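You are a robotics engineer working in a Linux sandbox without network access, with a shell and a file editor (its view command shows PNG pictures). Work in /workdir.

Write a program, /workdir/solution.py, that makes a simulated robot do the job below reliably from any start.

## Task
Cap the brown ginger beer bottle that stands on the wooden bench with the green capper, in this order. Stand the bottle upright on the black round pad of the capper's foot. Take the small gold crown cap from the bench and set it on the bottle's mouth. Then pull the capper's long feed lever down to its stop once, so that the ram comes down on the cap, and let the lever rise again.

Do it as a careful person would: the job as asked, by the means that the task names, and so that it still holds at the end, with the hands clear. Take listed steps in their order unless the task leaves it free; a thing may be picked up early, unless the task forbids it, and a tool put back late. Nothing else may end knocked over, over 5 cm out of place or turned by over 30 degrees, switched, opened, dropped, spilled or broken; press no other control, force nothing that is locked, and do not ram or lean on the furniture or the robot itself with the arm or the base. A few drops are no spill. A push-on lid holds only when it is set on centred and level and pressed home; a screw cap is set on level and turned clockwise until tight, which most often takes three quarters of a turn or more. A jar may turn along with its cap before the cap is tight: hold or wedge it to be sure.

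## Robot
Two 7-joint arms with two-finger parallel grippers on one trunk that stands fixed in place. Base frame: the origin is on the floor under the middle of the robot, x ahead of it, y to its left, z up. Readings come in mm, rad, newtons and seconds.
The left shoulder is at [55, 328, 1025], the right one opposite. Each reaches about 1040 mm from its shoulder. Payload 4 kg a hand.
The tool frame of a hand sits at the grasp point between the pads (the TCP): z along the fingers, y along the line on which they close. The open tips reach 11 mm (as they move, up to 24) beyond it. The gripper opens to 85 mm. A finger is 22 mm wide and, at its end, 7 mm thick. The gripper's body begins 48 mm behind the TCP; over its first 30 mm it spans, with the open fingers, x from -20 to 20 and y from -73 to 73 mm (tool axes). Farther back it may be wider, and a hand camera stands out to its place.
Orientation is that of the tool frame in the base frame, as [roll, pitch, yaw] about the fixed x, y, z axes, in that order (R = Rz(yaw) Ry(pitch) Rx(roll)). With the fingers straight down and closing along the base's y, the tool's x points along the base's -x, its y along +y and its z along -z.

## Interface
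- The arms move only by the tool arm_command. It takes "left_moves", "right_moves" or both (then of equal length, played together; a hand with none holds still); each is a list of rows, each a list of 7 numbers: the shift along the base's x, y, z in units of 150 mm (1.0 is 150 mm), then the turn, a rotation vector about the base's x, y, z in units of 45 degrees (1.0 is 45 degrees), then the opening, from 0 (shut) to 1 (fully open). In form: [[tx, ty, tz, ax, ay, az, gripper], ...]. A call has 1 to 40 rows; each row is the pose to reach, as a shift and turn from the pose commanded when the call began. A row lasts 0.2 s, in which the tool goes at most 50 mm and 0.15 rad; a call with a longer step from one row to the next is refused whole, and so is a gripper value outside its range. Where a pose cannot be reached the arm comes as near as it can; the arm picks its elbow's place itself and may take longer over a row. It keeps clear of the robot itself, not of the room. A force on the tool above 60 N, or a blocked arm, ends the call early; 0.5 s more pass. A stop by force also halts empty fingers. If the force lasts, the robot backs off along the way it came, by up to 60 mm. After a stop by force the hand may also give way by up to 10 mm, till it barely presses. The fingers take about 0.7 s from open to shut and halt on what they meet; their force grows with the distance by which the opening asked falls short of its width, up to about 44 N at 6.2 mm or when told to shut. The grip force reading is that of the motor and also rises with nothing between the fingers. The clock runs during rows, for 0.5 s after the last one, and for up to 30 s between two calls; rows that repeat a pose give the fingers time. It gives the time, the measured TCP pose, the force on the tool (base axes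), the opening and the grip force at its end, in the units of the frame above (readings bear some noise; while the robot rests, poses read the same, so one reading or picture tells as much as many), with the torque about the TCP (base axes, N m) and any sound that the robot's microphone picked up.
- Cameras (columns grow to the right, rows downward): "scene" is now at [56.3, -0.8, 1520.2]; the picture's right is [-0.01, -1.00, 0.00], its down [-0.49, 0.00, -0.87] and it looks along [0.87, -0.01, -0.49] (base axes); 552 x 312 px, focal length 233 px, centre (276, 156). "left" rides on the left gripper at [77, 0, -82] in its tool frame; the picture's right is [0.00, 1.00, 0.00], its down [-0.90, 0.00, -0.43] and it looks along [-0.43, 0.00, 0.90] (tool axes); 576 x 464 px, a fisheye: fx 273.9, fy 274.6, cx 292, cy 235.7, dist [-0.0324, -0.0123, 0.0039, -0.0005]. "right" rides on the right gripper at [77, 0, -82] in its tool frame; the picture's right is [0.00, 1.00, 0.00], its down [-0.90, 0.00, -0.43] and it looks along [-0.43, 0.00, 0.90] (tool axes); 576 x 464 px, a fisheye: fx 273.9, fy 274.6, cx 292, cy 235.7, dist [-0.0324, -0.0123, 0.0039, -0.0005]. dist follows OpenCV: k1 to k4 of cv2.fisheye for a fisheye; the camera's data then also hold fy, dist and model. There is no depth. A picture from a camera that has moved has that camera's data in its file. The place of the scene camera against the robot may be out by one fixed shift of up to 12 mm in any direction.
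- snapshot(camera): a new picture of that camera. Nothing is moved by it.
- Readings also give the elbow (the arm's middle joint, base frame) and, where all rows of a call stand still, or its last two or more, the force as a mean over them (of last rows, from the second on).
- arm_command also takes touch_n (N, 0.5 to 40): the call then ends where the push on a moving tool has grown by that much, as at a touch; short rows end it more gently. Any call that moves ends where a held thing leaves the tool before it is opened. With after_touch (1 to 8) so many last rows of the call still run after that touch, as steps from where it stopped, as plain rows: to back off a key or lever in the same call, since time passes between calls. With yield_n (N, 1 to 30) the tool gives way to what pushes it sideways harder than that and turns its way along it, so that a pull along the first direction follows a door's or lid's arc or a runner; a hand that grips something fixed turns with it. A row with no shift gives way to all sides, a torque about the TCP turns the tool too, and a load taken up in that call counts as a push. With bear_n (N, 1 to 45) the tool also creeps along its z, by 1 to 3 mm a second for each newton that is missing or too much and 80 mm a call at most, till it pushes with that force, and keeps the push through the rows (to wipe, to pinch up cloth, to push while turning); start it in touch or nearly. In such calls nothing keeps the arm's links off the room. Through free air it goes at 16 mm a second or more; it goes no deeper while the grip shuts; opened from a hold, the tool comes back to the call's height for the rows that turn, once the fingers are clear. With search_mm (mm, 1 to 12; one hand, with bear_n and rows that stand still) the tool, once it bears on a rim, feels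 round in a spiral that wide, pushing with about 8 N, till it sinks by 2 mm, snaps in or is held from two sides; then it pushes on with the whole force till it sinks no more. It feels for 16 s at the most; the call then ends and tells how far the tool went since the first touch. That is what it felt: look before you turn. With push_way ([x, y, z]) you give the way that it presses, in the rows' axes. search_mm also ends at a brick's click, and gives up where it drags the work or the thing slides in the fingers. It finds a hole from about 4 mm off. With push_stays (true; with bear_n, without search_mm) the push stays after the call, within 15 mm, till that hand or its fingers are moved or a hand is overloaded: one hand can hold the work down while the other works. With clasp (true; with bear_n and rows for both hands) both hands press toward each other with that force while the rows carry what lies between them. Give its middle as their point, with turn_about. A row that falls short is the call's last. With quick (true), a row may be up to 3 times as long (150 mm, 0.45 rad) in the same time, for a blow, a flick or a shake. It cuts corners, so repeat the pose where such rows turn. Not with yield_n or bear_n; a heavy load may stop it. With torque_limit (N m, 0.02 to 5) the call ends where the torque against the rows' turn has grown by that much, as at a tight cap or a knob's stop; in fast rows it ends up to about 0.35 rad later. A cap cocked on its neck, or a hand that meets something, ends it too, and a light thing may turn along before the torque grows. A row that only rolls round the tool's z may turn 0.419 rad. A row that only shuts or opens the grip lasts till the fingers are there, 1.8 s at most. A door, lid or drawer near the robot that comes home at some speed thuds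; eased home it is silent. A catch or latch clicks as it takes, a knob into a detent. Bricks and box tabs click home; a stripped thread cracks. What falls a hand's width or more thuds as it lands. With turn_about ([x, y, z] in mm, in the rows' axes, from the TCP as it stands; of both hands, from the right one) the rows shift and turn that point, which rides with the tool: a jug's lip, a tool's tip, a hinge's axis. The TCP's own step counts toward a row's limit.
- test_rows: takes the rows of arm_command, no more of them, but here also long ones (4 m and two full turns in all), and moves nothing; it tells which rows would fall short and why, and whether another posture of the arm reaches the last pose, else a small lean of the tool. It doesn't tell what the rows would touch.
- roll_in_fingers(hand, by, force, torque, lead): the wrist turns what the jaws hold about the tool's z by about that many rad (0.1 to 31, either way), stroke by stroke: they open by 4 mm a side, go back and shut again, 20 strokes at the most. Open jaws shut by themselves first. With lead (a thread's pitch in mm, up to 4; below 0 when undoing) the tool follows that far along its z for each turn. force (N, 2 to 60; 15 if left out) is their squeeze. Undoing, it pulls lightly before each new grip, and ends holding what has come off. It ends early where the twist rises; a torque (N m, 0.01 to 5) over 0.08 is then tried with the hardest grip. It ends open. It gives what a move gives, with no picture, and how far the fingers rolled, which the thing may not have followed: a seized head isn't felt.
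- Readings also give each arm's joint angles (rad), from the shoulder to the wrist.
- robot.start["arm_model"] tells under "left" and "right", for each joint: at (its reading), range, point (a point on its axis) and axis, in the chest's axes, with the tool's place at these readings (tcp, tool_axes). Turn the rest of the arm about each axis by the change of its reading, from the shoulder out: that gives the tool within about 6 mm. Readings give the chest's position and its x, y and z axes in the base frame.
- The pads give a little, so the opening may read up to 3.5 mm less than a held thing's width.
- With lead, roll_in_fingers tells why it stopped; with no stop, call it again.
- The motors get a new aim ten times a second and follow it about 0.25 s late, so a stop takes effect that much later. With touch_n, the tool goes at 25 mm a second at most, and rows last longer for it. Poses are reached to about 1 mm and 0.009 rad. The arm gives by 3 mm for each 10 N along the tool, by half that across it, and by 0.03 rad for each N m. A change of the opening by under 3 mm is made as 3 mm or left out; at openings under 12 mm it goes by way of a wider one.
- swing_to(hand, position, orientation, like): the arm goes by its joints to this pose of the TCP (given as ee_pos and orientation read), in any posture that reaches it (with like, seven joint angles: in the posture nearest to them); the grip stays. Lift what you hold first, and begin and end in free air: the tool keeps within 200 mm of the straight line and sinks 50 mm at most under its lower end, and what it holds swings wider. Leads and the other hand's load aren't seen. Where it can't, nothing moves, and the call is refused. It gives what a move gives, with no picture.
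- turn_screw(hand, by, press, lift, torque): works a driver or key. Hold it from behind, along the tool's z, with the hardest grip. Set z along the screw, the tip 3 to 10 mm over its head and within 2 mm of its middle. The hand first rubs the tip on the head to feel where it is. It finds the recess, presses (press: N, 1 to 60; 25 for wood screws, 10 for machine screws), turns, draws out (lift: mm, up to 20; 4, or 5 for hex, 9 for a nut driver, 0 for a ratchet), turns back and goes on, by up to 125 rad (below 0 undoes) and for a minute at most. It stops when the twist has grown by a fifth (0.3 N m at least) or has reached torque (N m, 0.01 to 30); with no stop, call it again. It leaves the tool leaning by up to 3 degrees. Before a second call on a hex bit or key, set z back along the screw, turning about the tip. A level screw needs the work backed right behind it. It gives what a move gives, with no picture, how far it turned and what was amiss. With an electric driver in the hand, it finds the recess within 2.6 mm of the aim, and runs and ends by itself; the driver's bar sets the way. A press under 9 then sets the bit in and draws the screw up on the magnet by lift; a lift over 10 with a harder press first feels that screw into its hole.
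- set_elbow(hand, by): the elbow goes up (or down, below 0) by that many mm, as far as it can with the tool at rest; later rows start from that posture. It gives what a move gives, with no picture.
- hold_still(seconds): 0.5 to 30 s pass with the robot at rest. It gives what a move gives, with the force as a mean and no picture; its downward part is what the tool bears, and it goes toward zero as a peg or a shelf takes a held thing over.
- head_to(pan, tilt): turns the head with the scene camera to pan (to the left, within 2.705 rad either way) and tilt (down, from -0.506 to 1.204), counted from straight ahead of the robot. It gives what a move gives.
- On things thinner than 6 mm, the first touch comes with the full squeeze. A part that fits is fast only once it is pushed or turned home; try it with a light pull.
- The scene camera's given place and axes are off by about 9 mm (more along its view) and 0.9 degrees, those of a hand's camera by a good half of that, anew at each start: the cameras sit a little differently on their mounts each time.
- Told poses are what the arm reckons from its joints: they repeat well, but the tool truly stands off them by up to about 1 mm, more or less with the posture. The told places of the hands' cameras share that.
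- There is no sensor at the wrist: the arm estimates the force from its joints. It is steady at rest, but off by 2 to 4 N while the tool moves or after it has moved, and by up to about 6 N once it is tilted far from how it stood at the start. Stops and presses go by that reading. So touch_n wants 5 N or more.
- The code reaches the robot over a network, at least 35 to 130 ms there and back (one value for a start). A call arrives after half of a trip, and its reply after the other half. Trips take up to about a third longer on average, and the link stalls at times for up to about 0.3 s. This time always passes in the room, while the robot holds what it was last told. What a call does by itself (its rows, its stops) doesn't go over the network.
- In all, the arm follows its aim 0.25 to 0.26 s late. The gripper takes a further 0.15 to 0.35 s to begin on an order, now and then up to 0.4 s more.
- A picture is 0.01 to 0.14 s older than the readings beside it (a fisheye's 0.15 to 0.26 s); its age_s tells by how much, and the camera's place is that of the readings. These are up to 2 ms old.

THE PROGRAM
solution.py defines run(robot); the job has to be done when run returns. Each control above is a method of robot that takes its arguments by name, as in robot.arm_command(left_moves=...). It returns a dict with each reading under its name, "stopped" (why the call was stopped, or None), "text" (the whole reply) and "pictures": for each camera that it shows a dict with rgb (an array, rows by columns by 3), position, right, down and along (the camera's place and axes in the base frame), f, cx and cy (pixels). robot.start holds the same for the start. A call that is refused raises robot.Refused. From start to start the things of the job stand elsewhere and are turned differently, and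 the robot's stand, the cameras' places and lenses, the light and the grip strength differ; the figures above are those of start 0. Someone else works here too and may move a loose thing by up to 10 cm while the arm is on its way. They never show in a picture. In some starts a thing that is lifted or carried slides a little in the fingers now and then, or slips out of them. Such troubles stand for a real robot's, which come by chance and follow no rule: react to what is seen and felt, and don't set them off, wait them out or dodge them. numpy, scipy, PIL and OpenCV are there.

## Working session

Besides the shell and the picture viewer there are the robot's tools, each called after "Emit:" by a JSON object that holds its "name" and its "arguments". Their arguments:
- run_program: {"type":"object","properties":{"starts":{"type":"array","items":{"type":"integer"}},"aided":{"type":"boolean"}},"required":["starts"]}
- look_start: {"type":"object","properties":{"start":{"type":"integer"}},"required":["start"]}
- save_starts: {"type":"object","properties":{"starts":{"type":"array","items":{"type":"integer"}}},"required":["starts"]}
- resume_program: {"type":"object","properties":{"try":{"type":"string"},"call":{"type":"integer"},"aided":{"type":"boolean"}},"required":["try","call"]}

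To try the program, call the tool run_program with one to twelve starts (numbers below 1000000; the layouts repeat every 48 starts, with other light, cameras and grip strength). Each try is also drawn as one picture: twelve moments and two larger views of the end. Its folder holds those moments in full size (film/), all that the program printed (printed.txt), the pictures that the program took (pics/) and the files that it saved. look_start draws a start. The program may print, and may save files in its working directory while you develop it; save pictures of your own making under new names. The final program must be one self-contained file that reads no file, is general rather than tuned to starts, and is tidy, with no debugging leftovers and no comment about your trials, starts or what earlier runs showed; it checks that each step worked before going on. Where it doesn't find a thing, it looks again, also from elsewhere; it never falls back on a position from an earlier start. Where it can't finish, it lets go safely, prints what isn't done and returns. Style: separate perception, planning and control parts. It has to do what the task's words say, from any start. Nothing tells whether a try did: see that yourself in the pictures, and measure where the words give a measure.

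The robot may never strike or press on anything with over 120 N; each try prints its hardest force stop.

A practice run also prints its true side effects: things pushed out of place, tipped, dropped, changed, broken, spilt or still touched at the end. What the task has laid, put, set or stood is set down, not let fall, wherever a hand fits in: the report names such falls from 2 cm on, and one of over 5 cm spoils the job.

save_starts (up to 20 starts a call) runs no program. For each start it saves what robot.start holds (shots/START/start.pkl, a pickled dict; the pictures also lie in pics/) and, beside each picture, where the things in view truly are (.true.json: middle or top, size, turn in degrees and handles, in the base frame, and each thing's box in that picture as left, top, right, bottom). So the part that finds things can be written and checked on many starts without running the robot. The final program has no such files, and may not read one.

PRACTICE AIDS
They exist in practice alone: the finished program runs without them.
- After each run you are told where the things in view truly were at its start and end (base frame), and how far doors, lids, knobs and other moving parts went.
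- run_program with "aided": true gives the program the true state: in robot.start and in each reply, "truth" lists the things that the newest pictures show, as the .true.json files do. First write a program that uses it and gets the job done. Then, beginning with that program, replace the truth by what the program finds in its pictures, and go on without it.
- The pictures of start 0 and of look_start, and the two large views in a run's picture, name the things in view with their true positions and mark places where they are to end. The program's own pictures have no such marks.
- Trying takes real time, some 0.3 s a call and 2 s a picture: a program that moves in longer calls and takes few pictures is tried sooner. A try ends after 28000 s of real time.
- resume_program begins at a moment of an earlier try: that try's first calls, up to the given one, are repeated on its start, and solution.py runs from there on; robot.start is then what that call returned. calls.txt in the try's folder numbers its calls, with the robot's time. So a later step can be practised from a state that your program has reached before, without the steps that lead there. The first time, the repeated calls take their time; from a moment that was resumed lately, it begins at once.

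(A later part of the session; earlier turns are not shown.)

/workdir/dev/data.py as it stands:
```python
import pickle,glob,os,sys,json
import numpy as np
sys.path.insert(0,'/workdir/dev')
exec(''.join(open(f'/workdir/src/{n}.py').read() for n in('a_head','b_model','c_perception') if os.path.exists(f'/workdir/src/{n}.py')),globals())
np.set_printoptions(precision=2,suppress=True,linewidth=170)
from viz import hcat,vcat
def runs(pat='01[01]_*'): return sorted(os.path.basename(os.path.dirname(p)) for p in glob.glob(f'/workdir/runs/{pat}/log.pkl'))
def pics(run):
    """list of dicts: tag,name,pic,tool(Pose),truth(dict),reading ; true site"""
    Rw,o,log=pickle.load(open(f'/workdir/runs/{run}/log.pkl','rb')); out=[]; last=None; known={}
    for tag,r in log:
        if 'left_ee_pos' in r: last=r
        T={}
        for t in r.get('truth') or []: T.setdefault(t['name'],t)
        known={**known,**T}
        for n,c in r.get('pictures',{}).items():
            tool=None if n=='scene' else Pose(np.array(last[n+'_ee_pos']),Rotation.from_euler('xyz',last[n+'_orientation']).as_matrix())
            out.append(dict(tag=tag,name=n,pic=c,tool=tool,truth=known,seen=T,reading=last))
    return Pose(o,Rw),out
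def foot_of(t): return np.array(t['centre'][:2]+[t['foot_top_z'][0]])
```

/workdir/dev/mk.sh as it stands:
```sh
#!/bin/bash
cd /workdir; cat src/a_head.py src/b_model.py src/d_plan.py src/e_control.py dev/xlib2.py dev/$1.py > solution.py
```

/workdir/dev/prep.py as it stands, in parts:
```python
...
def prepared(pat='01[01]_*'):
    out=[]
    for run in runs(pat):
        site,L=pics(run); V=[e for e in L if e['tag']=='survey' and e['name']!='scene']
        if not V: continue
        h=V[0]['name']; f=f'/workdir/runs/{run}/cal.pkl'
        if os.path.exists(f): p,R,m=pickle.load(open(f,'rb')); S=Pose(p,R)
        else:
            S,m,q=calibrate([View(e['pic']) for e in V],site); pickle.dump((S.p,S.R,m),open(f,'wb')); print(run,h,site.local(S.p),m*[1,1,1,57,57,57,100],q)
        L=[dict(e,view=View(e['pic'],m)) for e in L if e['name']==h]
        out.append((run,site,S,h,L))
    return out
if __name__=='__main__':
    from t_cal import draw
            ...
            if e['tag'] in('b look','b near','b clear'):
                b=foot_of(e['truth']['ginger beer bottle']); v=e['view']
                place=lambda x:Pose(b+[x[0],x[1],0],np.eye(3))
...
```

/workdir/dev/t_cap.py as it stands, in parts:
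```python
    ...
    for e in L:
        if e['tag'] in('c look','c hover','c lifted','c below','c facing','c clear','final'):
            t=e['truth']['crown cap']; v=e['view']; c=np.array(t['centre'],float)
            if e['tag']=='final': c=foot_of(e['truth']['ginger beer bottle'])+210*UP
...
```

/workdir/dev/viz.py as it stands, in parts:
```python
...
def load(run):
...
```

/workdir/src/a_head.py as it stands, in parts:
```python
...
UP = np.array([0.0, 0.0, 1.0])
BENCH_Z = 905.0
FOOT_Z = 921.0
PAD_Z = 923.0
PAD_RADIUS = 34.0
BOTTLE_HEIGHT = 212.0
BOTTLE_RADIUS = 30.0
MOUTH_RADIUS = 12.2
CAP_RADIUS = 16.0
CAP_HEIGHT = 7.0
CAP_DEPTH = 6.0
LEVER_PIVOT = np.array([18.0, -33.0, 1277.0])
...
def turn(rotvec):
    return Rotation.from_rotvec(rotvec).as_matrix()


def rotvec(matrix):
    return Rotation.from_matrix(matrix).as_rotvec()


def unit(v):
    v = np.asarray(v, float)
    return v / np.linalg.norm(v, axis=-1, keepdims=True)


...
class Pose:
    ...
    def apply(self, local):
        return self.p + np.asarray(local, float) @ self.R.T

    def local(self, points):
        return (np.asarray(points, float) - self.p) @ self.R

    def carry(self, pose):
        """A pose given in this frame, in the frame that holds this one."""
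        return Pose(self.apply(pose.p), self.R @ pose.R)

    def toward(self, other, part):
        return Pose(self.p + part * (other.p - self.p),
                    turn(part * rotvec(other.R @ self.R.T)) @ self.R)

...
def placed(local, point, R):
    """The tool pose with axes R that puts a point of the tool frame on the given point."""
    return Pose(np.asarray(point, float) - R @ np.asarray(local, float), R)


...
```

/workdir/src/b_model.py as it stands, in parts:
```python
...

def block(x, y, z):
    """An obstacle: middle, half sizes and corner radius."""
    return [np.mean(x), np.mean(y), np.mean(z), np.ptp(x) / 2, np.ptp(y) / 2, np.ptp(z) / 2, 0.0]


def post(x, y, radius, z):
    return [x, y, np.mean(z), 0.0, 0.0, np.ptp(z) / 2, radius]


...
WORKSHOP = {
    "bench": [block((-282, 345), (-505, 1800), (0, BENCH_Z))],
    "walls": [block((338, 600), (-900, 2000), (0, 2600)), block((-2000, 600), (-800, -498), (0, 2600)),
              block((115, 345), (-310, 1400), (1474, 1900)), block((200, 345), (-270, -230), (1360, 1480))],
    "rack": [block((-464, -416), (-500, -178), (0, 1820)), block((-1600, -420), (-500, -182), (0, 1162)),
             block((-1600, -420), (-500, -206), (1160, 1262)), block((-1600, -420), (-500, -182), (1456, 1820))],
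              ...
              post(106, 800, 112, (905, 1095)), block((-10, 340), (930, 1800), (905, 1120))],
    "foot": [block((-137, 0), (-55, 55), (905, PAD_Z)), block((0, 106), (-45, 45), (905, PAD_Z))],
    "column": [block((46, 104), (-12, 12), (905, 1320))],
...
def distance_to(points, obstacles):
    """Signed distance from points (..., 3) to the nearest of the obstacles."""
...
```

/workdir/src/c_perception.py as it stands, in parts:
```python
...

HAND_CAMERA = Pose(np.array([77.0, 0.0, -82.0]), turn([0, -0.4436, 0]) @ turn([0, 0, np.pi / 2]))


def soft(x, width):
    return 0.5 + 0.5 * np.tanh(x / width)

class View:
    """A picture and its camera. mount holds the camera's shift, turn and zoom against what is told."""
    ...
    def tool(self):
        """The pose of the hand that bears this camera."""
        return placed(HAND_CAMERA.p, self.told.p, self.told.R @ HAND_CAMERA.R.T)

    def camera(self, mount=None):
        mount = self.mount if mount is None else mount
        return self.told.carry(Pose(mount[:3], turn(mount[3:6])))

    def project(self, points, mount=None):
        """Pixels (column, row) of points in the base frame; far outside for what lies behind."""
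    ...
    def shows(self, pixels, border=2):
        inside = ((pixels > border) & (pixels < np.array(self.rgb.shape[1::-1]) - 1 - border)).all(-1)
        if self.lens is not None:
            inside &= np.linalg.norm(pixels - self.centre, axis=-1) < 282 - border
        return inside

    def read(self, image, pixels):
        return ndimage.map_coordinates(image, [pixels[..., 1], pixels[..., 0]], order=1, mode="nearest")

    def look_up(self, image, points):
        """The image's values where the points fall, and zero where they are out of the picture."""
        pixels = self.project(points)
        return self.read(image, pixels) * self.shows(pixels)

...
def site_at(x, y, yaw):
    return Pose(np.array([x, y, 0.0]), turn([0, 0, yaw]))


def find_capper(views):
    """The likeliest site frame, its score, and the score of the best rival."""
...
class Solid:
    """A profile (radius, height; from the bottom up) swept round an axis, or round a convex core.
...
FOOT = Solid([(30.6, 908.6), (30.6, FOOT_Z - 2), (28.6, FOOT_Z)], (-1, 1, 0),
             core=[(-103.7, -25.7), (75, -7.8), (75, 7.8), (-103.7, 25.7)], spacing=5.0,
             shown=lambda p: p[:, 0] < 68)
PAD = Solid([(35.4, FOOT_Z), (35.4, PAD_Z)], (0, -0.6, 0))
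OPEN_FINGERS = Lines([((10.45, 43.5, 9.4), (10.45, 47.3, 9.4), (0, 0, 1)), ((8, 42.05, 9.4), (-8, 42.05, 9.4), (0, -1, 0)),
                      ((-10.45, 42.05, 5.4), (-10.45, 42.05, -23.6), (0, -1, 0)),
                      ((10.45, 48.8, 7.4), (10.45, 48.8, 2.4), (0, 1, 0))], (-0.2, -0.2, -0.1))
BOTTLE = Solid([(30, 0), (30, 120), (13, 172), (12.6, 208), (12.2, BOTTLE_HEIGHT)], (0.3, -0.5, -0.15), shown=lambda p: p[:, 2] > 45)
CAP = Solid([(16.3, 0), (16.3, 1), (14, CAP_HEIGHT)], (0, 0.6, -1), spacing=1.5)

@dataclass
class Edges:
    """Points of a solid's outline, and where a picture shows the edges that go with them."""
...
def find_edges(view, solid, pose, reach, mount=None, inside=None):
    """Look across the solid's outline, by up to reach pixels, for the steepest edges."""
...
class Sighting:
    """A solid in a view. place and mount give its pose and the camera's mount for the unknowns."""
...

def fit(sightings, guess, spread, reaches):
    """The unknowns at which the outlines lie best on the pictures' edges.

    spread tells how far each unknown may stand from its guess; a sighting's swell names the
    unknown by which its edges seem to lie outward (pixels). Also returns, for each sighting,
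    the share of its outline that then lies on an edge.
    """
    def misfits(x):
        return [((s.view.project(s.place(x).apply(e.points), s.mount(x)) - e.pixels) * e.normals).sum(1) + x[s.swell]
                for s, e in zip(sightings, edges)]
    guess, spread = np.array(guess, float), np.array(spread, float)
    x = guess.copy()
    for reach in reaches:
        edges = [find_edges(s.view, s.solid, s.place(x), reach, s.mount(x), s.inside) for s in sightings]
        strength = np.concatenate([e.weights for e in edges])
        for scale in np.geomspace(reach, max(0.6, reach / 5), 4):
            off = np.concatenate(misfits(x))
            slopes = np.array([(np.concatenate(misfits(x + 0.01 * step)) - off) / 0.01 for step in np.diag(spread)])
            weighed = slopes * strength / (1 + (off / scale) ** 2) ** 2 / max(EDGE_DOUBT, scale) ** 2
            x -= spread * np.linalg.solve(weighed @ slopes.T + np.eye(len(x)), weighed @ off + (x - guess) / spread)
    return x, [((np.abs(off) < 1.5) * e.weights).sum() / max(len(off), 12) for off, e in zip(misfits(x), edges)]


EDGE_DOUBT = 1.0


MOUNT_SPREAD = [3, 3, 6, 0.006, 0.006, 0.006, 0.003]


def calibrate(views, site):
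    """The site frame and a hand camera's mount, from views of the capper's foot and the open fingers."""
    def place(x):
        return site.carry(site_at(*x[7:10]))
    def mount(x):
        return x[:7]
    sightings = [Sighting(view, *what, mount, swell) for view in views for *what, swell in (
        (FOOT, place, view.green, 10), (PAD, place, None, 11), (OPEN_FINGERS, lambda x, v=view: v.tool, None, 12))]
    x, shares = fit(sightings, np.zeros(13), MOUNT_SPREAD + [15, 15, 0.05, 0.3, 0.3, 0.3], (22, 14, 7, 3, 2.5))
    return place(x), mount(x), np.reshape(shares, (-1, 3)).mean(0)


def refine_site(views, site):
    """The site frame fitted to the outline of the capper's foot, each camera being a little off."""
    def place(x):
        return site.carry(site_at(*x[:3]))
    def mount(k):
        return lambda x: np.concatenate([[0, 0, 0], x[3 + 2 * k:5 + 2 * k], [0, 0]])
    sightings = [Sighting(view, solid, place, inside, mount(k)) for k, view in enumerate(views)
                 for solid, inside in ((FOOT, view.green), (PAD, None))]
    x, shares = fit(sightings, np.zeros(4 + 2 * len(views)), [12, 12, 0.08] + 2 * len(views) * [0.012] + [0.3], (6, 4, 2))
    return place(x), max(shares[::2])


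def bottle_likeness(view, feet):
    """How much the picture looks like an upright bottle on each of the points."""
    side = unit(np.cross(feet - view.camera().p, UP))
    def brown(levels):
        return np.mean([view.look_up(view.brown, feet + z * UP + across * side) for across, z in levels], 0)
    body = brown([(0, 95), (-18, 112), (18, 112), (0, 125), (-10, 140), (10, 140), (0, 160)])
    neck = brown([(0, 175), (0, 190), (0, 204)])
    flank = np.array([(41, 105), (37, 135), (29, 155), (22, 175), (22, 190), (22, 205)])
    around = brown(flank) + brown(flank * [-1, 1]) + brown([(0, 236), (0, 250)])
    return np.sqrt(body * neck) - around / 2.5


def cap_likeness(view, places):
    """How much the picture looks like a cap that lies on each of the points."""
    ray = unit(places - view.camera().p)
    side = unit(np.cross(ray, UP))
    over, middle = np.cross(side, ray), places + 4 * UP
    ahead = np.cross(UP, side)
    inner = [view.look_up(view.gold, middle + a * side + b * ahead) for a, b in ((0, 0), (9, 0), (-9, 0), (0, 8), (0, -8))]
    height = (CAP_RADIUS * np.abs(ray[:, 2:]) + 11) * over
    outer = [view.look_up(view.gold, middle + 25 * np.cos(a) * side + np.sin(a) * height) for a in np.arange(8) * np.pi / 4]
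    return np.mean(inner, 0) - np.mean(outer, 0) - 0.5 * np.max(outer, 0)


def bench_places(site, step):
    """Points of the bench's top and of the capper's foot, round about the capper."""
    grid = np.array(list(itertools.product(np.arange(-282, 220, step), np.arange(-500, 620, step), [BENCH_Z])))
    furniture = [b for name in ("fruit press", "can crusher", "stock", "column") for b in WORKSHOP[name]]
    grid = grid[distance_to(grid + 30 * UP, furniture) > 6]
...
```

View /workdir/pics/a.png

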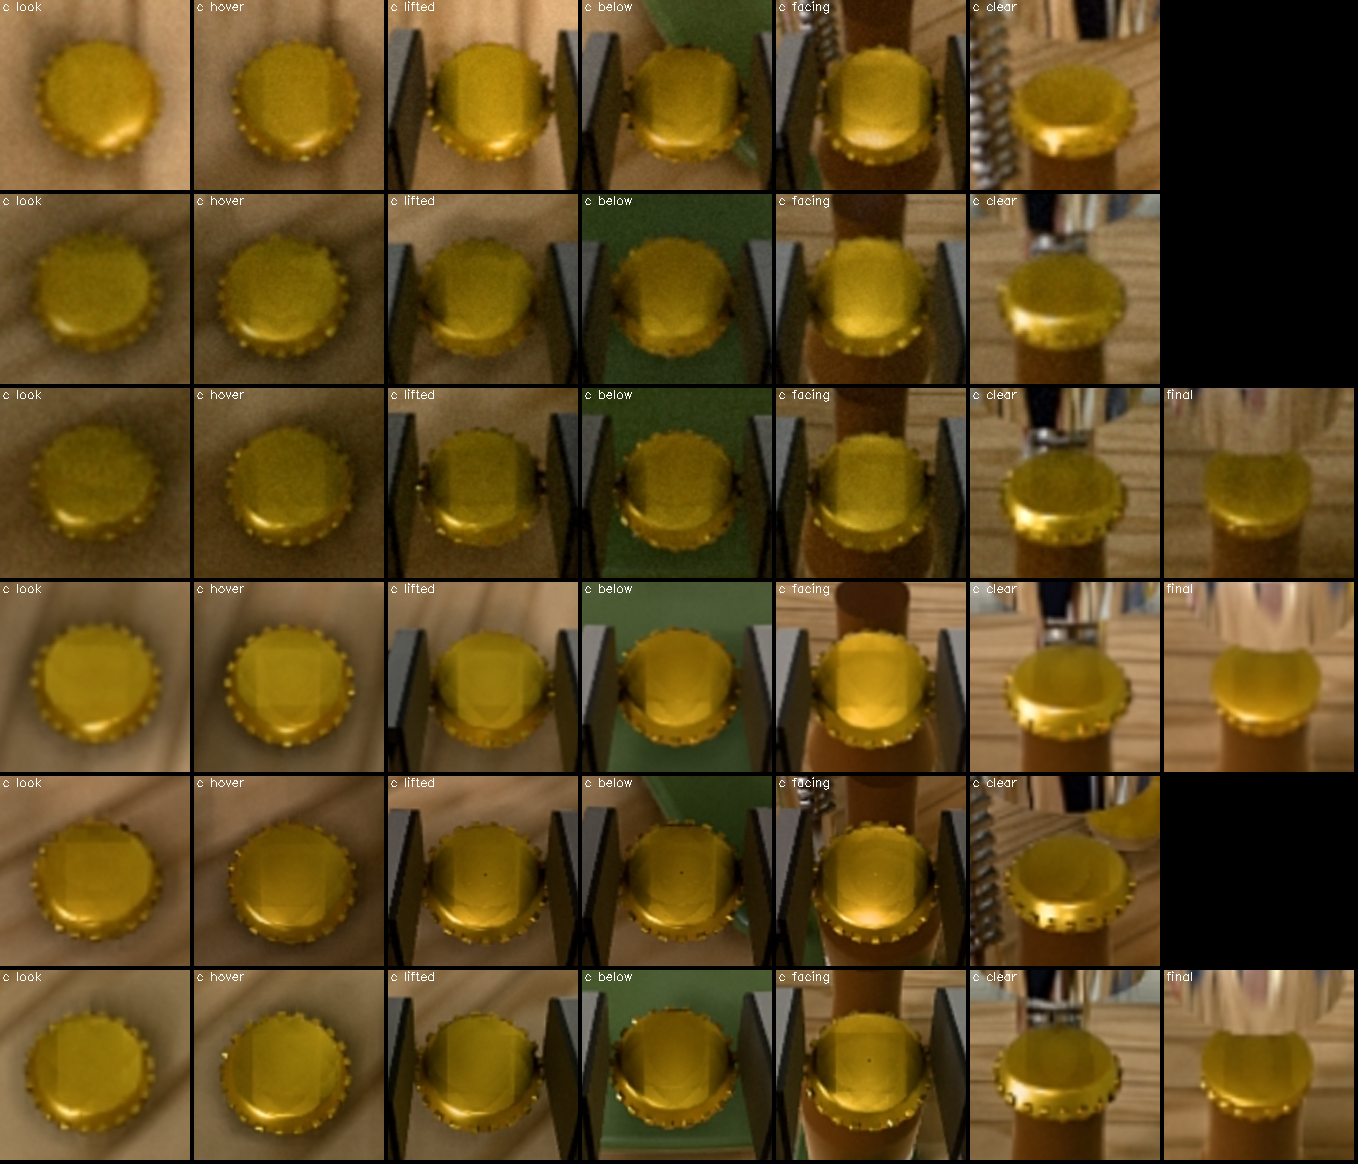

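```bash
cd /workdir/dev; export OMP_NUM_THREADS=1
cat > t_prof.py <<'E'
from prep import *
D=prepared()
def cost(solid,name,tags,inside,free_z=False):
    R=[];X=[]
    for run,site,S,h,L in D:
        for e in L:
            if e['tag'] not in tags or name not in e['seen']: continue
            t=e['truth'][name]; b=np.array(t['centre'],float); b[2]-=3.3 if name=='crown cap' else 106; v=e['view']
            if abs(b[2]-905)<1.5: b[2]=905
            place=lambda x:Pose(b+x[:3],np.eye(3)); ins=getattr(v,inside)
            x,q=fit([Sighting(v,solid,place,ins,swell=3)],np.zeros(4),[4,4,free_z+.01,.01],(5,2.5))
            E=find_edges(v,solid,place(x),2.5,None,ins); off=-((v.project(place(x).apply(E.points))-E.pixels)*E.normals).sum(1)
            c=v.camera().p; fw=unit((b-c)*[1,1,0]); sd=np.cross(UP,fw); mm=np.linalg.norm(place(x).apply(E.points)-c,axis=1)/274
            R.append(np.column_stack([E.points@fw,np.abs(E.points@sd),E.points[:,2],off*mm,E.weights,np.full(len(off),tags.index(e['tag']))])); X.append([tags.index(e['tag']),x[:3]@fw,x[:3]@sd,x[2],q[0]])
    return np.vstack(R),np.array(X)
def show(R,X,tags,key,bins):
    for k,t in enumerate(tags):
        r=R[(R[:,5]==k)&(R[:,4]>0.3)]; x=X[X[:,0]==k]; i=np.digitize(key(r),bins)
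        print(t.ljust(9),' '.join(f"{np.median(r[i==j,3]):5.2f}" if (i==j).sum()>3 else '  -  ' for j in range(1,len(bins))),'| pos',x[:,1:].mean(0),x[:,1:3].std(0))
if __name__=='__main__':
    tags=['c look','c hover','c clear']
    for prof in([(16.3,0),(16.3,1),(14,7)],[(15.8,0),(15.8,1.2),(14,5.5),(12.5,6.8)]):
        R,X=cost(Solid(prof,(0,0.6,-1),spacing=1.5),'crown cap',tags,'gold'); show(R,X,tags,lambda r:np.degrees(np.arctan2(r[:,1],r[:,0])),np.arange(0,181,20))
    tags=['b look','b near','b grip','b out','b clear','c far','c facing']
    bins=[80,100,110,118,122,130,140,150,160,168,175,185,195,205,211,213]; print(bins)
    R,X=cost(Solid(BOTTLE.profile,BOTTLE.blend,spacing=2),'ginger beer bottle',tags,'brown'); show(R,X,tags,lambda r:r[:,2],bins)
E
python t_prof.py
```

```text
c look    -0.34 -0.23 -0.18 -0.54 -0.51 -0.35 -0.35 -0.35 -0.43 | pos [-0.5  -0.03 -0.    0.95] [0.91 0.66]
c hover   -0.37 -0.24 -0.17 -0.22 -0.19 -0.25 -0.35 -0.38 -0.32 | pos [-1.08 -0.17 -0.    0.85] [0.73 0.92]
c clear   -1.17 -1.59 -1.56 -1.04 -0.11 -0.47 -0.24  0.05 -0.04 | pos [-2.    0.14 -0.    0.59] [0.84 1.2 ]
c look     0.11  0.26  0.04 -0.14 -0.05  0.15  0.15  0.18  0.24 | pos [-0.31 -0.06  0.    0.96] [0.91 0.77]
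c hover    0.16  0.14  0.09 -0.03  0.28  0.09  0.21  0.15  0.19 | pos [-0.94 -0.05  0.    0.88] [0.66 1.  ]
c clear    0.03 -0.25 -0.32 -0.10  0.18 -0.27 -0.32  0.02 -0.13 | pos [-2.67  0.02 -0.    0.92] [0.96 1.15]
[80, 100, 110, 118, 122, 130, 140, 150, 160, 168, 175, 185, 195, 205, 211, 213]
b look    -1.05 -1.61 -1.17 -0.99 -0.93 -0.72 -0.63 -0.51 -0.19  0.30 -0.32 -0.88 -0.82 -0.61 -0.01 | pos [-1.53  0.06 -0.    0.38] [1.07 1.23]
b near    -0.17  0.00  0.12 -0.37 -0.53 -0.51 -0.56 -0.67 -0.43  0.42  0.27 -0.11  0.00   -     -   | pos [ 1.59 -0.52 -0.    0.2 ] [0.93 0.93]
b grip    -0.26 -0.02  0.26 -0.03 -0.03 -0.10 -0.07 -0.03 -0.05  0.37  0.01 -0.20   -     -     -   | pos [ 0.34 -0.1  -0.    0.14] [0.62 1.  ]
b out     -0.08  0.07  0.09 -0.52 -0.57 -0.60 -0.74 -0.55 -0.34  0.53  0.41 -0.13 -0.14   -     -   | pos [ 1.44 -0.12 -0.    0.16] [2.21 1.16]
b clear   -0.40 -1.36 -1.06 -1.29 -1.19 -1.12 -0.49 -0.44 -0.24  0.16 -0.14 -0.71 -0.71 -0.59 -0.09 | pos [-2.24 -0.11 -0.    0.32] [2.67 1.26]
c far      0.50 -0.89 -0.54 -0.74 -1.08 -0.89 -1.01 -0.46 -0.30  0.12 -0.28 -0.82 -0.82 -0.71  0.00 | pos [-1.72 -0.26 -0.    0.38] [1.31 0.99]
c facing  -2.05 -1.65 -1.20 -0.25 -0.24   -    1.43   -     -     -   -0.24 -0.77 -0.70 -0.59 -0.08 | pos [-1.3  -0.35 -0.    0.22] [1.5  1.06]
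```

```bash
cd /workdir; export OMP_NUM_THREADS=1; rm -rf src_v1; cp -r src src_v1
python - <<'E'
s=open('src/c_perception.py').read()
a=s.index('BOTTLE = Solid('); b=s.index('@dataclass\nclass Edges')
s=s[:a]+'''BOTTLE = Solid([(29.8, 0), (29.8, 116), (29.1, 122), (13.6, 168), (12.5, 176), (12.1, 186), (12.0, BOTTLE_HEIGHT)],
               (0.6, -1, -0.3), spacing=2.5, shown=lambda p: p[:, 2] > 90)
CAP = Solid([(15.95, 0), (15.95, 1.2), (14.1, 5.5), (12.6, 6.8)], (0, 0.6, -1), spacing=1.5)


'''+s[b:]
s=s.replace('''

EDGE_DOUBT = 1.0

MOUNT_SPREAD = [3, 3, 6, 0.006, 0.006, 0.006, 0.003]
''','')
s=s.replace('max(EDGE_DOUBT, scale)','max(1.0, scale)')
s=s.replace('''np.pi / 2]))


def soft''','''np.pi / 2]))
MOUNT_SPREAD = [3, 3, 6, 0.006, 0.006, 0.006, 0.003]


def soft''')
s=s[:s.index('def calibrate(')]+'''def refine_site(views, site):
    """The site frame fitted to the outline of the capper's foot, and the best view's share on edges.

    The views are turned so that they agree on it.
    """
    def place(x):
        return site.carry(site_at(*x[:3]))

    def mount(k):
        return lambda x: np.concatenate([[0, 0, 0], x[3 + 2 * k:5 + 2 * k], [0, 0]])
    sightings = [Sighting(view, solid, place, inside, mount(k)) for k, view in enumerate(views)
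                 for solid, inside in ((FOOT, view.green), (PAD, None))]
    x, shares = fit(sightings, [12, 12, 0.08] + 2 * len(views) * [0.012] + [0.3], (6, 4, 2))
    for k, view in enumerate(views):
        view.mount = mount(k)(x) * (shares[2 * k] > 0.5)
    return place(x), max(shares[::2])


def calibrate(views, site, pad_is_free):
    """The site frame and a hand camera's mount, from views of the capper's foot and the open fingers.

    Returns None if the pictures don't bear the result out.
    """
    def place(x):
        return site.carry(site_at(*x[7:10]))

    def mount(x):
        return x[:7]
    sightings = [Sighting(view, FOOT, place, view.green, mount, 10) for view in views]
    sightings += [Sighting(view, OPEN_FINGERS, lambda x, view=view: view.tool, None, mount, 11) for view in views]
    sightings += [Sighting(view, PAD, place, None, mount, 12) for view in views if pad_is_free]
    x, shares = fit(sightings, MOUNT_SPREAD + [15, 15, 0.05, 0.3, 0.3, 0.3], (22, 14, 7, 3, 2.5))
    foot, fingers = np.reshape(shares, (-1, len(views))).mean(1)[:2]
    return (place(x), mount(x)) if foot > 0.5 and fingers > 0.4 else None


def on_foot(points):
    """Whether points (site frame) are over the capper's foot."""
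    return distance_to(points * [1, 1, 0] + (FOOT_Z - 5) * UP, WORKSHOP["foot"]) < 0


def bench_places(site, step):
    """Points on the bench's top and on the capper's foot, round about the capper."""
    grid = np.array(list(itertools.product(np.arange(-282, 220, step), np.arange(-500, 620, step), [BENCH_Z])))
    furniture = [b for name in ("fruit press", "can crusher", "stock", "column") for b in WORKSHOP[name]]
    grid = grid[distance_to(grid + 30 * UP, furniture) > 6]
    grid[on_foot(grid), 2] = FOOT_Z
    return site.apply(grid)


def bottle_likeness(view, feet):
    """How much the picture looks like an upright bottle on each of the points."""
    side = unit(np.cross(feet - view.camera().p, UP))

    def brown(levels):
        return np.mean([view.look_up(view.brown, feet + z * UP + across * side) for across, z in levels], 0)
    body = brown([(0, 95), (-18, 112), (18, 112), (0, 125), (-10, 140), (10, 140), (0, 160)])
    neck = brown([(0, 175), (0, 190), (0, 204)])
    flank = np.array([(41, 105), (37, 135), (29, 155), (22, 175), (22, 190), (22, 205)])
    around = brown(flank) + brown(flank * [-1, 1]) + brown([(0, 232), (0, 246)])
    whole = view.shows(view.project(feet + 232 * UP)) & view.shows(view.project(feet + 60 * UP))
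    return whole * (np.sqrt(body * neck) - around / 2.5)


def cap_likeness(view, places):
    """How much the picture looks like a cap that lies on each of the points."""
    ray = unit(places - view.camera().p)
    side = unit(np.cross(ray, UP))
    ahead, middle = np.cross(UP, side), places + 4 * UP
    height = (CAP_RADIUS * np.abs(ray[:, 2:]) + 11) * np.cross(side, ray)
    inner = [view.look_up(view.gold, middle + a * side + b * ahead)
             for a, b in ((0, 0), (9, 0), (-9, 0), (0, 8), (0, -8))]
    outer = [view.look_up(view.gold, middle + 25 * np.cos(a) * side + np.sin(a) * height)
             for a in np.arange(8) * np.pi / 4]
    return np.mean(inner, 0) - np.mean(outer, 0) - 0.5 * np.max(outer, 0)


@dataclass
class Kind:
    """A loose thing of the job: its shape, its colour, how it is told, and how finely it is sought."""
    name: str
    solid: Solid
    colour: str
    likeness: object
    step: float


THE_BOTTLE = Kind("bottle", BOTTLE, "brown", bottle_likeness, 6.0)
THE_CAP = Kind("cap", CAP, "gold", cap_likeness, 4.0)


def measure(kind, views, guess, spread, reaches=(8, 4, 2.5), pivot=0.0):
    """A thing's pose near the guess, and for each view the share of its outline that lies on edges.

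    spread tells how far it may be shifted along its own three axes and tilted about the first
    two; it tilts about the point of its axis at the height pivot.
    """
    def place(x):
        return guess.carry(placed(pivot * UP, x[:3] + pivot * UP, turn([x[3], x[4], 0])))
    sightings = [Sighting(view, kind.solid, place, getattr(view, kind.colour)) for view in views]
    x, shares = fit(sightings, np.maximum([*spread, 0.2], 1e-4), reaches)
    return place(x), shares


def spot(kind, views, places):
    """The one of the places at which the views show the thing standing, made exact; or None."""
    scores = np.array([kind.likeness(view, places) for view in views])
    votes = np.maximum(scores, 0).sum(0) + scores.max(0)
    for _ in range(4):
        best = np.argmax(votes)
        seen = [view for view, score in zip(views, scores[:, best]) if score > 0.3]
        if seen:
            near = np.linalg.norm(places - places[best], axis=1) < 25
            guess = np.average(places[near], 0, np.exp(12 * (votes[near] - votes[best])))
            guess[2] = places[best, 2]
            pose, shares = measure(kind, seen, Pose(guess, np.eye(3)), [12, 12, 0, 0, 0], (12, 6, 2.5))
            if max(shares) > 0.45:
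                return pose.p
        votes[np.linalg.norm(places - places[best], axis=1) < 40] = -1
    return None
'''
s=s.replace('def fit(sightings, guess, spread, reaches):','def fit(sightings, spread, reaches):')
s=s.replace('''    spread tells how far each unknown may stand from its guess; a''','''    spread tells how far each unknown may stand from zero; a''')
s=s.replace('''    guess, spread = np.array(guess, float), np.array(spread, float)
    x = guess.copy()
''','''    spread, x = np.array(spread, float), np.zeros(len(spread))
''').replace('(x - guess) / spread','x / spread')
open('src/c_perception.py','w').write(s)
s=open('src/b_model.py').read()
s=s.replace('''    "foot": [block((-137, 0), (-55, 55), (905, PAD_Z)), block((0, 106), (-45, 45), (905, PAD_Z))],''',
'''    "foot": [block((x, x + 30), (0.1 * x - 14.5, 14.5 - 0.1 * x), (905, FOOT_Z), 30.6) for x in range(-104, 75, 30)],''')
s=s.replace('''def block(x, y, z):
    """An obstacle: middle, half sizes and corner radius."""
    return [np.mean(x), np.mean(y), np.mean(z), np.ptp(x) / 2, np.ptp(y) / 2, np.ptp(z) / 2, 0.0]


def post(x, y, radius, z):
    return [x, y, np.mean(z), 0.0, 0.0, np.ptp(z) / 2, radius]
''','''def block(x, y, z, rim=0.0):
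    """An obstacle: middle, half sizes, and the width of a rounded rim about its upright sides."""
    return [np.mean(x), np.mean(y), np.mean(z), np.ptp(x) / 2, np.ptp(y) / 2, np.ptp(z) / 2, rim]


def post(x, y, radius, z):
    return block((x, x), (y, y), z, radius)
''')
open('src/b_model.py','w').write(s)
s=open('src/a_head.py').read()
s=s.replace('''    def toward(self''','''    def inverse(self):
        return Pose(-self.p @ self.R, self.R.T)

    def toward(self''').replace('PAD_RADIUS = 34.0\n','').replace('MOUTH_RADIUS = 12.2\n','').replace('CAP_HEIGHT = 7.0\n','')
open('src/a_head.py','w').write(s)
s=open('dev/prep.py').read()
s=s[:s.index("if __name__")].replace("S,m,q=calibrate([View(e['pic']) for e in V],site)","S,m=calibrate([View(e['pic']) for e in V],site,True); q=0")
open('dev/prep.py','w').write(s)
E
cat > dev/t_search.py <<'E'
from data import *
import time
def shots(s):
    d=pickle.load(open(f'/workdir/shots/{s}/start.pkl','rb')); T={}
    for f in glob.glob(f'/workdir/shots/{s}/pics/*.true.json'):
        j=json.load(open(f)); j=j['things'] if isinstance(j,dict) else j
        for t in j: T.setdefault(t['name'],t)
    f=T['bottle capper foot']; return d,T,site_at(*f['top'][:2],np.radians(f['yaw']+90))
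KINDS=(('ginger beer bottle',THE_BOTTLE),('crown cap',THE_CAP))
_m=measure
def measure(*a,**k):
    r=_m(*a,**k); LAST.append(np.round(r[1],2)); return r
import data; data.measure=measure; LAST=[]
if __name__=='__main__':
  for s in range(36):
    d,T,true=shots(s); V=[View(p) for p in d['pictures'].values()]
    S0,sc,_=find_capper(V); S,q=refine_site(V,S0); e=true.local(S.p); row=f"{s:2d}"
    for name,kind in KINDS:
        LAST.clear(); p=spot(kind,V,bench_places(S,kind.step))
        err=(S.local(p)-true.local(foot_of(T[name])))[:2].round() if p is not None else 'NONE'
        row+=f" | {str(err):14s} {' '.join(map(str,LAST)):28s}"
    print(row)
E
cd dev; time python t_search.py
```

```text
 0 | [ 1. -0.]      [1.   0.92]                  | [ 3. -1.]      [0.67 0.93]                 
 1 | [ 7. -6.]      [1.]                         | [-3.  6.]      [0.8]                       
 2 | [ 4. -0.]      [0.98 0.94 0.57]             | [2. 2.]        [0.86 0.88 0.74]            
 3 | [-0.  1.]      [1.   0.96 0.3 ]             | [-2.  0.]      [0.85 0.81]                 
 4 | [ 3. -6.]      [1.   0.16]                  | [ 1. -1.]      [1.   0.92]                 
 5 | [ 1. -0.]      [0.92 0.83 0.33]             | [ 0. -0.]      [0.86 0.94 0.96]            
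 6 | [ 8. -2.]      [0.99]                       | [-4. -2.]      [0.99]                      
 7 | [ 5. -1.]      [0.93 0.64]                  | [4. 3.]        [1.   0.89]                 
 8 | [ 0. -2.]      [0.71 0.96]                  | [0. 3.]        [0.88 0.73 0.91]            
 9 | [7. 2.]        [0.66 0.58 0.34]             | [ 1. -1.]      [1. 1.]                     
10 | [ 3. -4.]      [0.99]                       | [ 2. -0.]      [0.8  0.88 0.87]            
11 | [ 4. -0.]      [0.19 0.49]                  | [ -4. -11.]    [0.88]                      
12 | [3. 0.]        [1.]                         | [ 2. -4.]      [0.84]                      
13 | [6. 6.]        [1.   0.07]                  | [ 2. -1.]      [0.84 0.95 0.96]            
14 | [3. 1.]        [0.86 0.86 0.59]             | [1. 0.]        [0.84 0.95 0.87]            
15 | [ 1. -0.]      [0.22 0.76 0.77]             | [-2. -1.]      [0.81 0.68]                 
16 | [ 4. -2.]      [0.55 0.57]                  | [4. 2.]        [0.89 0.91]                 
17 | [ 4. -0.]      [0.84 0.99 0.49]             | [ 4. -5.]      [0.59 0.62 0.93]            
18 | [-2.  1.]      [1.]                         | [-19.  -6.]    [0.87]                      
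19 | [14. -3.]      [0.58 0.27]                  | [1. 1.]        [1.   0.59 0.92]            
20 | [0. 3.]        [1.   0.37]                  | [1. 1.]        [0.81 0.76]                 
21 | [-1.  1.]      [0.9]                        | [ 0. -1.]      [0.78 1.  ]                 
22 | [2. 2.]        [0.98 0.44]                  | [-0. -0.]      [0.92 0.89]                 
23 | [ 2. -2.]      [0.93 0.63]                  | [ 2. -1.]      [0.89 0.9  0.93]            
24 | [-10.  -4.]    [0.59 0.19]                  | [2. 3.]        [1.   0.82 0.91]            
25 | [-2. -3.]      [0.87 1.   0.38]             | [0. 4.]        [0.79 0.87]                 
26 | [13.  4.]      [0.19 0.76 0.88]             | [-0.  2.]      [0.97 0.96 0.17]            
27 | [ 6. -4.]      [0.54 0.79]                  | [-2.  4.]      [0.82]                      
28 | [ 0. -1.]      [0.98 0.41]                  | [-1.  1.]      [1.   0.88 1.  ]            
29 | [ 3. -1.]      [0.86 0.92 0.22]             | [0. 2.]        [0.88 0.88 0.26]            
30 | [3. 3.]        [0.47 0.91 0.83]             | [-1.  0.]      [0.85 1.  ]                 
31 | [ 0. -2.]      [1.   1.   0.53]             | [2. 1.]        [0.62 0.76 0.59]            
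32 | [ 5. -2.]      [0.76 0.82 0.3 ]             | [ 2. -2.]      [0.88 0.65]                 
33 | [ 5. -1.]      [0.99 0.7 ]                  | [-2.  4.]      [0.75 0.7  0.91]            
34 | [-4.  0.]      [0.88 0.65]                  | [ 2. -0.]      [0.96 0.89 0.53]            
35 | [-2. -4.]      [0.61 0.89]                  | [ 4. -1.]      [0.81 0.83 0.93]            
real	0m21.903s
user	0m21.688s
sys	0m0.112s
```

```bash
cd /workdir/dev; export OMP_NUM_THREADS=1
cat > t_spot.py <<'E'
from prep import *
from t_search import KINDS,LAST
for run,site,S,h,L in prepared():
    for name,kind in KINDS:
        P=bench_places(S,kind.step); row=[]
        for tag in ('survey','b look','b near','b out','b clear','c look','c hover','l look','l done'):
            E=[e for e in L if e['tag']==tag]
            if not E: continue
            if kind is THE_CAP and tag[0]=='l': t=np.zeros(3)
            else: t=foot_of(E[-1]['truth'][name])
            LAST.clear(); p=spot(kind,[e['view'] for e in (E if tag=='survey' else E[-1:])],P)
            vis=any(name in e['seen'] for e in E)
            row.append(f"{tag}:{'' if vis else '(h)'}"+('-' if p is None else '%.0f,%.0f'%tuple(site.R.T@(p-t))[:2])+('/%.2f'%max(max(l) for l in LAST) if LAST else ''))
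        print(run[4:],kind.name,'  '.join(row))
E
time python t_spot.py
```

```text
start22 bottle survey:-1,0/0.78  b look:-3,-1/0.71  b near:-  b out:-  b clear:-4,-2/0.90  c look:-  c hover:-  l look:-/0.34  l done:-/0.41
start22 cap survey:-1,1/0.77  b look:-3,-2/0.99  b near:-2,-2/0.99  b out:-  b clear:-/0.24  c look:-1,-0/1.00  c hover:-1,0/0.95  l look:-  l done:852,-685/0.75
start3 bottle survey:-1,0/1.00  b look:-1,2/0.85  b near:-  b out:-  b clear:3,2/0.78  c look:-  c hover:-  l look:-  l done:-
start3 cap survey:0,1/0.96  b look:1,4/0.89  b near:-2,2/0.89  b out:-  b clear:-  c look:1,0/0.96  c hover:0,2/0.85  l look:-  l done:-
start48 bottle survey:-1,1/1.00  b look:-1,0/0.86  b near:-  b out:-  b clear:-0,0/0.81  c look:-  c hover:-  l look:-/0.22  l done:-/0.19
start48 cap survey:-/0.28  b look:0,1/0.93  b near:-0,-0/0.95  b out:0,1/0.78  b clear:0,1/0.91  c look:1,-0/0.90  c hover:0,-0/0.90  l look:-  l done:-
start52 bottle survey:-/0.20
start52 cap survey:1,0/1.00
start54 bottle survey:-2,-0/0.96  b look:-2,-1/0.86  b near:-  b out:-  b clear:-3,-2/0.73  c look:-  c hover:-  l look:-  l done:-
start54 cap survey:-2,1/0.91  b look:-  b near:-  b out:-/0.22  b clear:-  c look:-0,1/1.00  c hover:-0,1/0.97  l look:-  l done:-
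start58 bottle survey:-1,-0/0.65  b look:-2,1/0.95  b near:-  b out:-  b clear:-0,-0/0.91  c look:-  c hover:-
start58 cap survey:0,0/0.92  b look:-2,0/0.91  b near:-  b out:-  b clear:-  c look:-1,0/0.97  c hover:-2,0/0.88
start61 bottle survey:0,2/0.82
start61 cap survey:-1,1/0.95
start64 bottle survey:-1,3/1.00
start64 cap survey:1,-0/0.94
start73 bottle survey:0,0/1.00
start73 cap survey:0,1/0.99
start75 bottle survey:1,3/0.83  b look:-1,2/0.83  b near:-  b out:-  b clear:8,1/0.75  c look:-  c hover:-  l look:-/0.26  l done:-
start75 cap survey:1,2/0.93  b look:-  b near:-  b out:-/0.12  b clear:-/0.19  c look:0,2/1.00  c hover:-0,1/0.91  l look:-  l done:-
start80 bottle survey:-1,-1/0.96  b look:-3,-0/0.85  b near:-  b out:-  b clear:4,-0/0.94  c look:-  c hover:-
start80 cap survey:-1,-0/1.00  b look:-1,-0/1.00  b near:-  b out:-/0.24  b clear:-0,-0/0.77  c look:-2,-1/0.97  c hover:-2,-1/0.94
real	0m11.987s
user	0m10.811s
sys	0m1.157s
```

```bash
cd /workdir/dev; export OMP_NUM_THREADS=1
cat > t_close.py <<'E'
from prep import *
exec(open('/workdir/src/d_plan.py').read())
B='ginger beer bottle'; C='crown cap'; I=np.eye(3)
f=lambda v:'('+' '.join('%.1f'%a for a in v)+')'
out={k:[] for k in('near','heldb','out','heldc','mouth','on')}
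for run,site,S,h,L in prepared():
    E={e['tag']:e for e in L}
    def frame(e): 
        z=e['view'].tool.R[:,2]; return turn([0,0,np.arctan2(z[1],z[0])])
    if 'b near' in E:
        e=E['b near']; t=foot_of(e['truth'][B]); R=frame(e); g=Pose(t+R@[3,3,0],R)
        p,q=measure(THE_BOTTLE,[e['view']],g,[5,5,1,0,0],(14,7,3)); r=f"{run[4:]} near {f(R.T@(p.p-t))} {q[0]:.2f}"
        p,q=measure(THE_BOTTLE,[e['view'],E['b look']['view']],g,[5,5,1,0,0],(14,7,3)); out['near'].append(r+f" both {f(R.T@(p.p-t))} {f(q)}")
        r=run[4:]; held=E['b shut']['view'].tool.inverse().carry(Pose(foot_of(E['b shut']['truth'][B]),R))
        for tag in('b shut','b lifted','b before','b over'):
            e=E[tag]; g=e['view'].tool.carry(held); tt=e['truth'][B]
            p,q=measure(THE_BOTTLE,[e['view']],g,[3,1,8,0.005,0.03],(16,8,3),85)
            r+=f" | {f(g.local(p.apply([0,0,106]))-g.local(tt['centre']))} z{g.local(tt['centre'])[2]-106:.0f} t{np.degrees(rotvec(g.R.T@p.R)[1]):.1f}/{tt['tilt']} {q[0]:.2f}"
        out['heldb'].append(r)
        e=E['b out']; t=foot_of(e['truth'][B]); R=frame(e); g=Pose(t+R@[2,2,0],R)
        p,q=measure(THE_BOTTLE,[e['view'],E['b clear']['view']],g,[6,6,2,0,0],(14,7,3)); out['out'].append(f"{run[4:]} out+clear {f(R.T@(p.p-t))} {f(q)}")
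    if 'c facing' in E and run!='011_start80':
        r=run[4:]; e=E['c shut']; R=frame(e); held=e['view'].tool.inverse().carry(Pose(foot_of(e['truth'][C]),R))
        for tag in('c shut','c lifted','c below','c far','c facing'):
            e=E[tag]; g=e['view'].tool.carry(held); tt=e['truth'][C]
            p,q=measure(THE_CAP,[e['view']],g,[3,1,1.5,0.01,0.03],(10,5,2.5))
            r+=f" | {f(g.local(p.p))} T{g.local(tt['centre'])[0]:.0f},{g.local(tt['centre'])[2]-3.3:.0f} {q[0]:.2f}"
        out['heldc'].append(r)
        e=E['c facing']; t=foot_of(e['truth'][B]); R=frame(e); g=Pose(t+R@[2,2,0],R); r=run[4:]
        for tags in(['c far'],['c facing'],['c far','c facing'],['c below','c far','c facing']):
            p,q=measure(THE_BOTTLE,[E[k]['view'] for k in tags],g,[5,5,1.5,0,0]); r+=f" | {f(R.T@(p.p-t))} {f(q)}"
        out['mouth'].append(r); v=E['c clear']['view']; tt=E['c clear']['truth'][C]
        p2,q=measure(THE_CAP,[v],Pose(p.p+206*UP,R),[3,3,3,0.1,0.1],(8,4,2.5)); out['on'].append(f"{run[4:]} cap on {f(R.T@(p2.p-p.p-206*UP))} {f(np.degrees(rotvec(R.T@p2.R)))} {q[0]:.2f} true {f(R.T@(tt['centre']-t-209.3*UP))} {tt['tilt']}")
for k,v in out.items(): print(k); print('\n'.join(v))
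E
time python t_close.py
```

```text
Traceback (most recent call last):
  File "/workdir/dev/t_close.py", line 25, in <module>
    e=E[tag]; g=e['view'].tool.carry(held); tt=e['truth'][C]
      ~^^^^^
KeyError: 'c far'

real	0m1.196s
user	0m0.571s
sys	0m0.624s
```

```bash
cd /workdir/dev; export OMP_NUM_THREADS=1
sed -i "s/    if 'c facing' in E and run!='011_start80':/    if 'c facing' in E and run!='011_start80':\n        E.setdefault('c far',E['c facing'])/" t_close.py; python t_close.py
```

```text
near
start22 near (1.7 -1.8 -1.1) 0.76 both (0.4 -1.9 -1.3) (0.7 0.7)
start3 near (0.4 0.6 -1.2) 0.50 both (0.9 1.6 -1.8) (0.3 0.8)
start48 near (1.3 -0.6 -0.8) 0.76 both (-0.4 -0.2 -0.8) (0.7 0.9)
start54 near (2.7 -0.7 -0.4) 0.43 both (-0.6 -0.5 -1.5) (0.4 0.9)
start58 near (-0.5 -1.6 -0.2) 0.81 both (-1.0 -1.5 -0.6) (0.8 1.0)
start75 near (0.6 1.1 -1.0) 0.42 both (-1.1 1.7 0.0) (0.3 0.8)
start80 near (1.1 -1.0 -0.6) 0.89 both (-1.0 -1.0 -0.8) (0.9 0.8)
heldb
start22 | (0.7 -1.1 -2.2) z-0 t-1.6/0 0.32 | (1.8 -0.8 -1.5) z1 t0.2/0 0.24 | (0.4 -1.0 -2.7) z0 t0.5/0 0.24 | (-0.2 -0.9 -2.2) z1 t0.8/0 0.24
start3 | (-0.4 1.1 0.6) z-0 t-1.2/0 0.33 | (-0.0 1.3 2.7) z0 t-0.7/0 0.29 | (0.1 1.5 1.2) z-0 t-0.9/0 0.34 | (-0.7 1.2 -1.5) z-0 t-0.0/0 0.37
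start48 | (0.7 -1.0 -0.6) z0 t-1.9/0 0.42 | (0.2 -0.3 -0.9) z0 t-1.0/0 0.31 | (0.8 -0.2 -0.9) z0 t-1.4/0 0.29 | (0.5 -0.4 -0.8) z1 t-1.7/0 0.26
start54 | (-0.2 0.2 4.0) z-0 t-0.1/0 0.22 | (-0.3 0.1 -1.9) z1 t-1.1/0 0.23 | (-0.4 -0.5 1.8) z-0 t-0.7/0 0.24 | (0.1 -0.6 -2.4) z1 t-1.2/0 0.21
start58 | (-1.0 -1.0 -1.3) z0 t-0.8/0 0.57 | (-0.9 -1.8 -2.1) z1 t-1.1/0 0.67 | (-2.2 -1.1 1.6) z-1 t-0.3/0 0.44 | (-2.0 -0.8 1.2) z-2 t-0.4/0 0.44
start75 | (0.8 0.9 1.1) z-0 t-1.3/0 0.27 | (0.9 0.2 0.2) z0 t-2.0/0 0.31 | (0.7 1.2 0.5) z-0 t-1.9/0 0.29 | (0.6 0.5 -0.0) z0 t-1.8/0 0.31
start80 | (-0.6 -0.5 0.4) z0 t-1.5/0 0.30 | (-0.3 -1.3 0.9) z-1 t-1.7/0 0.34 | (-0.4 -1.0 -0.2) z-0 t-2.1/0 0.43 | (0.3 -0.7 0.3) z-1 t-2.6/0 0.44
out
start22 out+clear (0.0 -3.6 -3.1) (0.6 0.9)
start3 out+clear (2.1 1.9 -1.6) (0.5 0.8)
start48 out+clear (1.0 0.1 -2.5) (0.7 0.8)
start54 out+clear (-1.1 -1.7 -2.6) (0.2 0.7)
start58 out+clear (0.4 -0.9 -2.2) (0.5 0.8)
start75 out+clear (2.3 1.1 -0.1) (0.3 0.8)
start80 out+clear (1.9 -0.3 -1.2) (0.8 0.9)
heldc
start22 | (-0.0 -2.0 0.4) T-0,1 0.70 | (0.3 -1.9 -0.3) T1,-0 0.83 | (0.1 -1.4 -0.5) T1,1 0.60 | (0.1 -1.9 -0.5) T1,1 0.73 | (0.1 -1.9 -0.5) T1,1 0.73
start3 | (-1.0 1.0 -0.1) T-0,1 0.71 | (-1.0 0.9 -0.2) T-1,1 0.66 | (-0.8 1.1 -0.9) T-1,1 0.70 | (-1.2 0.9 -0.3) T-1,-0 0.74 | (-1.2 0.9 -0.3) T-1,-0 0.74
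start48 | (0.8 -0.3 0.3) T0,1 0.65 | (0.9 -0.2 -0.4) T0,-0 0.71 | (0.9 -0.0 -0.8) T1,0 0.66 | (0.6 -0.3 -0.0) T1,0 0.72 | (0.5 -0.2 -0.2) T1,0 0.69
start54 | (-1.1 -0.9 -0.4) T0,1 0.73 | (-1.1 -0.8 -0.6) T0,1 0.76 | (-1.2 -0.8 -0.5) T-1,1 0.77 | (-1.2 -0.8 -1.5) T-0,0 0.73 | (-1.2 -0.8 -1.4) T0,1 0.70
start58 | (-1.5 -0.5 -0.1) T-0,1 0.61 | (-1.7 -0.8 -0.1) T0,-0 0.65 | (-1.6 -0.9 -0.5) T-0,-1 0.60 | (-1.7 -0.7 -0.4) T1,-1 0.64 | (-1.6 -1.1 -0.7) T0,-0 0.57
start75 | (-1.0 1.0 -0.4) T-0,1 0.76 | (-1.1 1.0 -0.2) T-1,0 0.81 | (-0.9 0.7 -0.8) T-2,-0 0.73 | (-1.1 1.1 -1.6) T-1,0 0.77 | (-3.0 0.4 -1.7) T-3,-0 0.71
mouth
start22 | (-0.7 -2.4 -1.9) (0.6) | (-0.7 -2.4 -1.9) (0.6) | (-0.1 -2.5 -2.3) (0.6 0.6) | (-1.2 -2.5 -1.5) (0.5 0.5 0.5)
start3 | (-0.7 0.4 -0.7) (0.4) | (-0.7 0.4 -0.7) (0.4) | (-0.4 0.3 -0.9) (0.4 0.4) | (-0.7 0.4 -0.7) (0.1 0.4 0.4)
start48 | (0.4 0.6 0.1) (0.8) | (1.5 0.3 -1.2) (0.5) | (1.0 0.5 -0.4) (0.8 0.5) | (1.3 0.7 -0.5) (0.8 0.8 0.5)
start54 | (-1.0 -0.5 -0.9) (0.7) | (-0.8 -0.8 -1.1) (0.4) | (-0.7 -0.6 -1.1) (0.7 0.4) | (0.6 -0.7 -1.9) (0.5 0.7 0.4)
start58 | (-3.3 -1.7 0.2) (0.9) | (-1.1 -2.1 -0.8) (0.6) | (-0.5 -1.9 -1.4) (0.9 0.6) | (-0.1 -2.0 -1.8) (0.9 0.8 0.6)
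start75 | (-1.0 1.0 0.0) (0.8) | (0.5 0.8 -0.3) (0.5) | (-0.2 0.9 -0.4) (0.8 0.5) | (-0.1 0.9 -0.4) (0.4 0.8 0.5)
on
start22 cap on (-0.0 -0.2 -0.9) (-0.7 0.8 -0.0) 0.91 true (-0.8 -0.6 0.7) 0
start3 cap on (0.5 -0.4 0.3) (-3.2 -0.5 0.0) 0.95 true (0.7 -0.7 0.7) 0
start48 cap on (-1.4 -0.2 -1.9) (-0.4 0.7 0.0) 0.93 true (0.0 0.0 0.7) 0
start54 cap on (-0.3 -0.6 -0.2) (-1.8 -0.1 -0.0) 0.91 true (0.7 -0.7 0.7) 0
start58 cap on (-1.2 0.7 0.6) (0.5 0.2 -0.0) 0.93 true (-0.8 -0.6 0.7) 0
start75 cap on (0.1 1.0 0.4) (-0.6 0.4 -0.0) 0.95 true (0.0 0.0 0.7) 0
```

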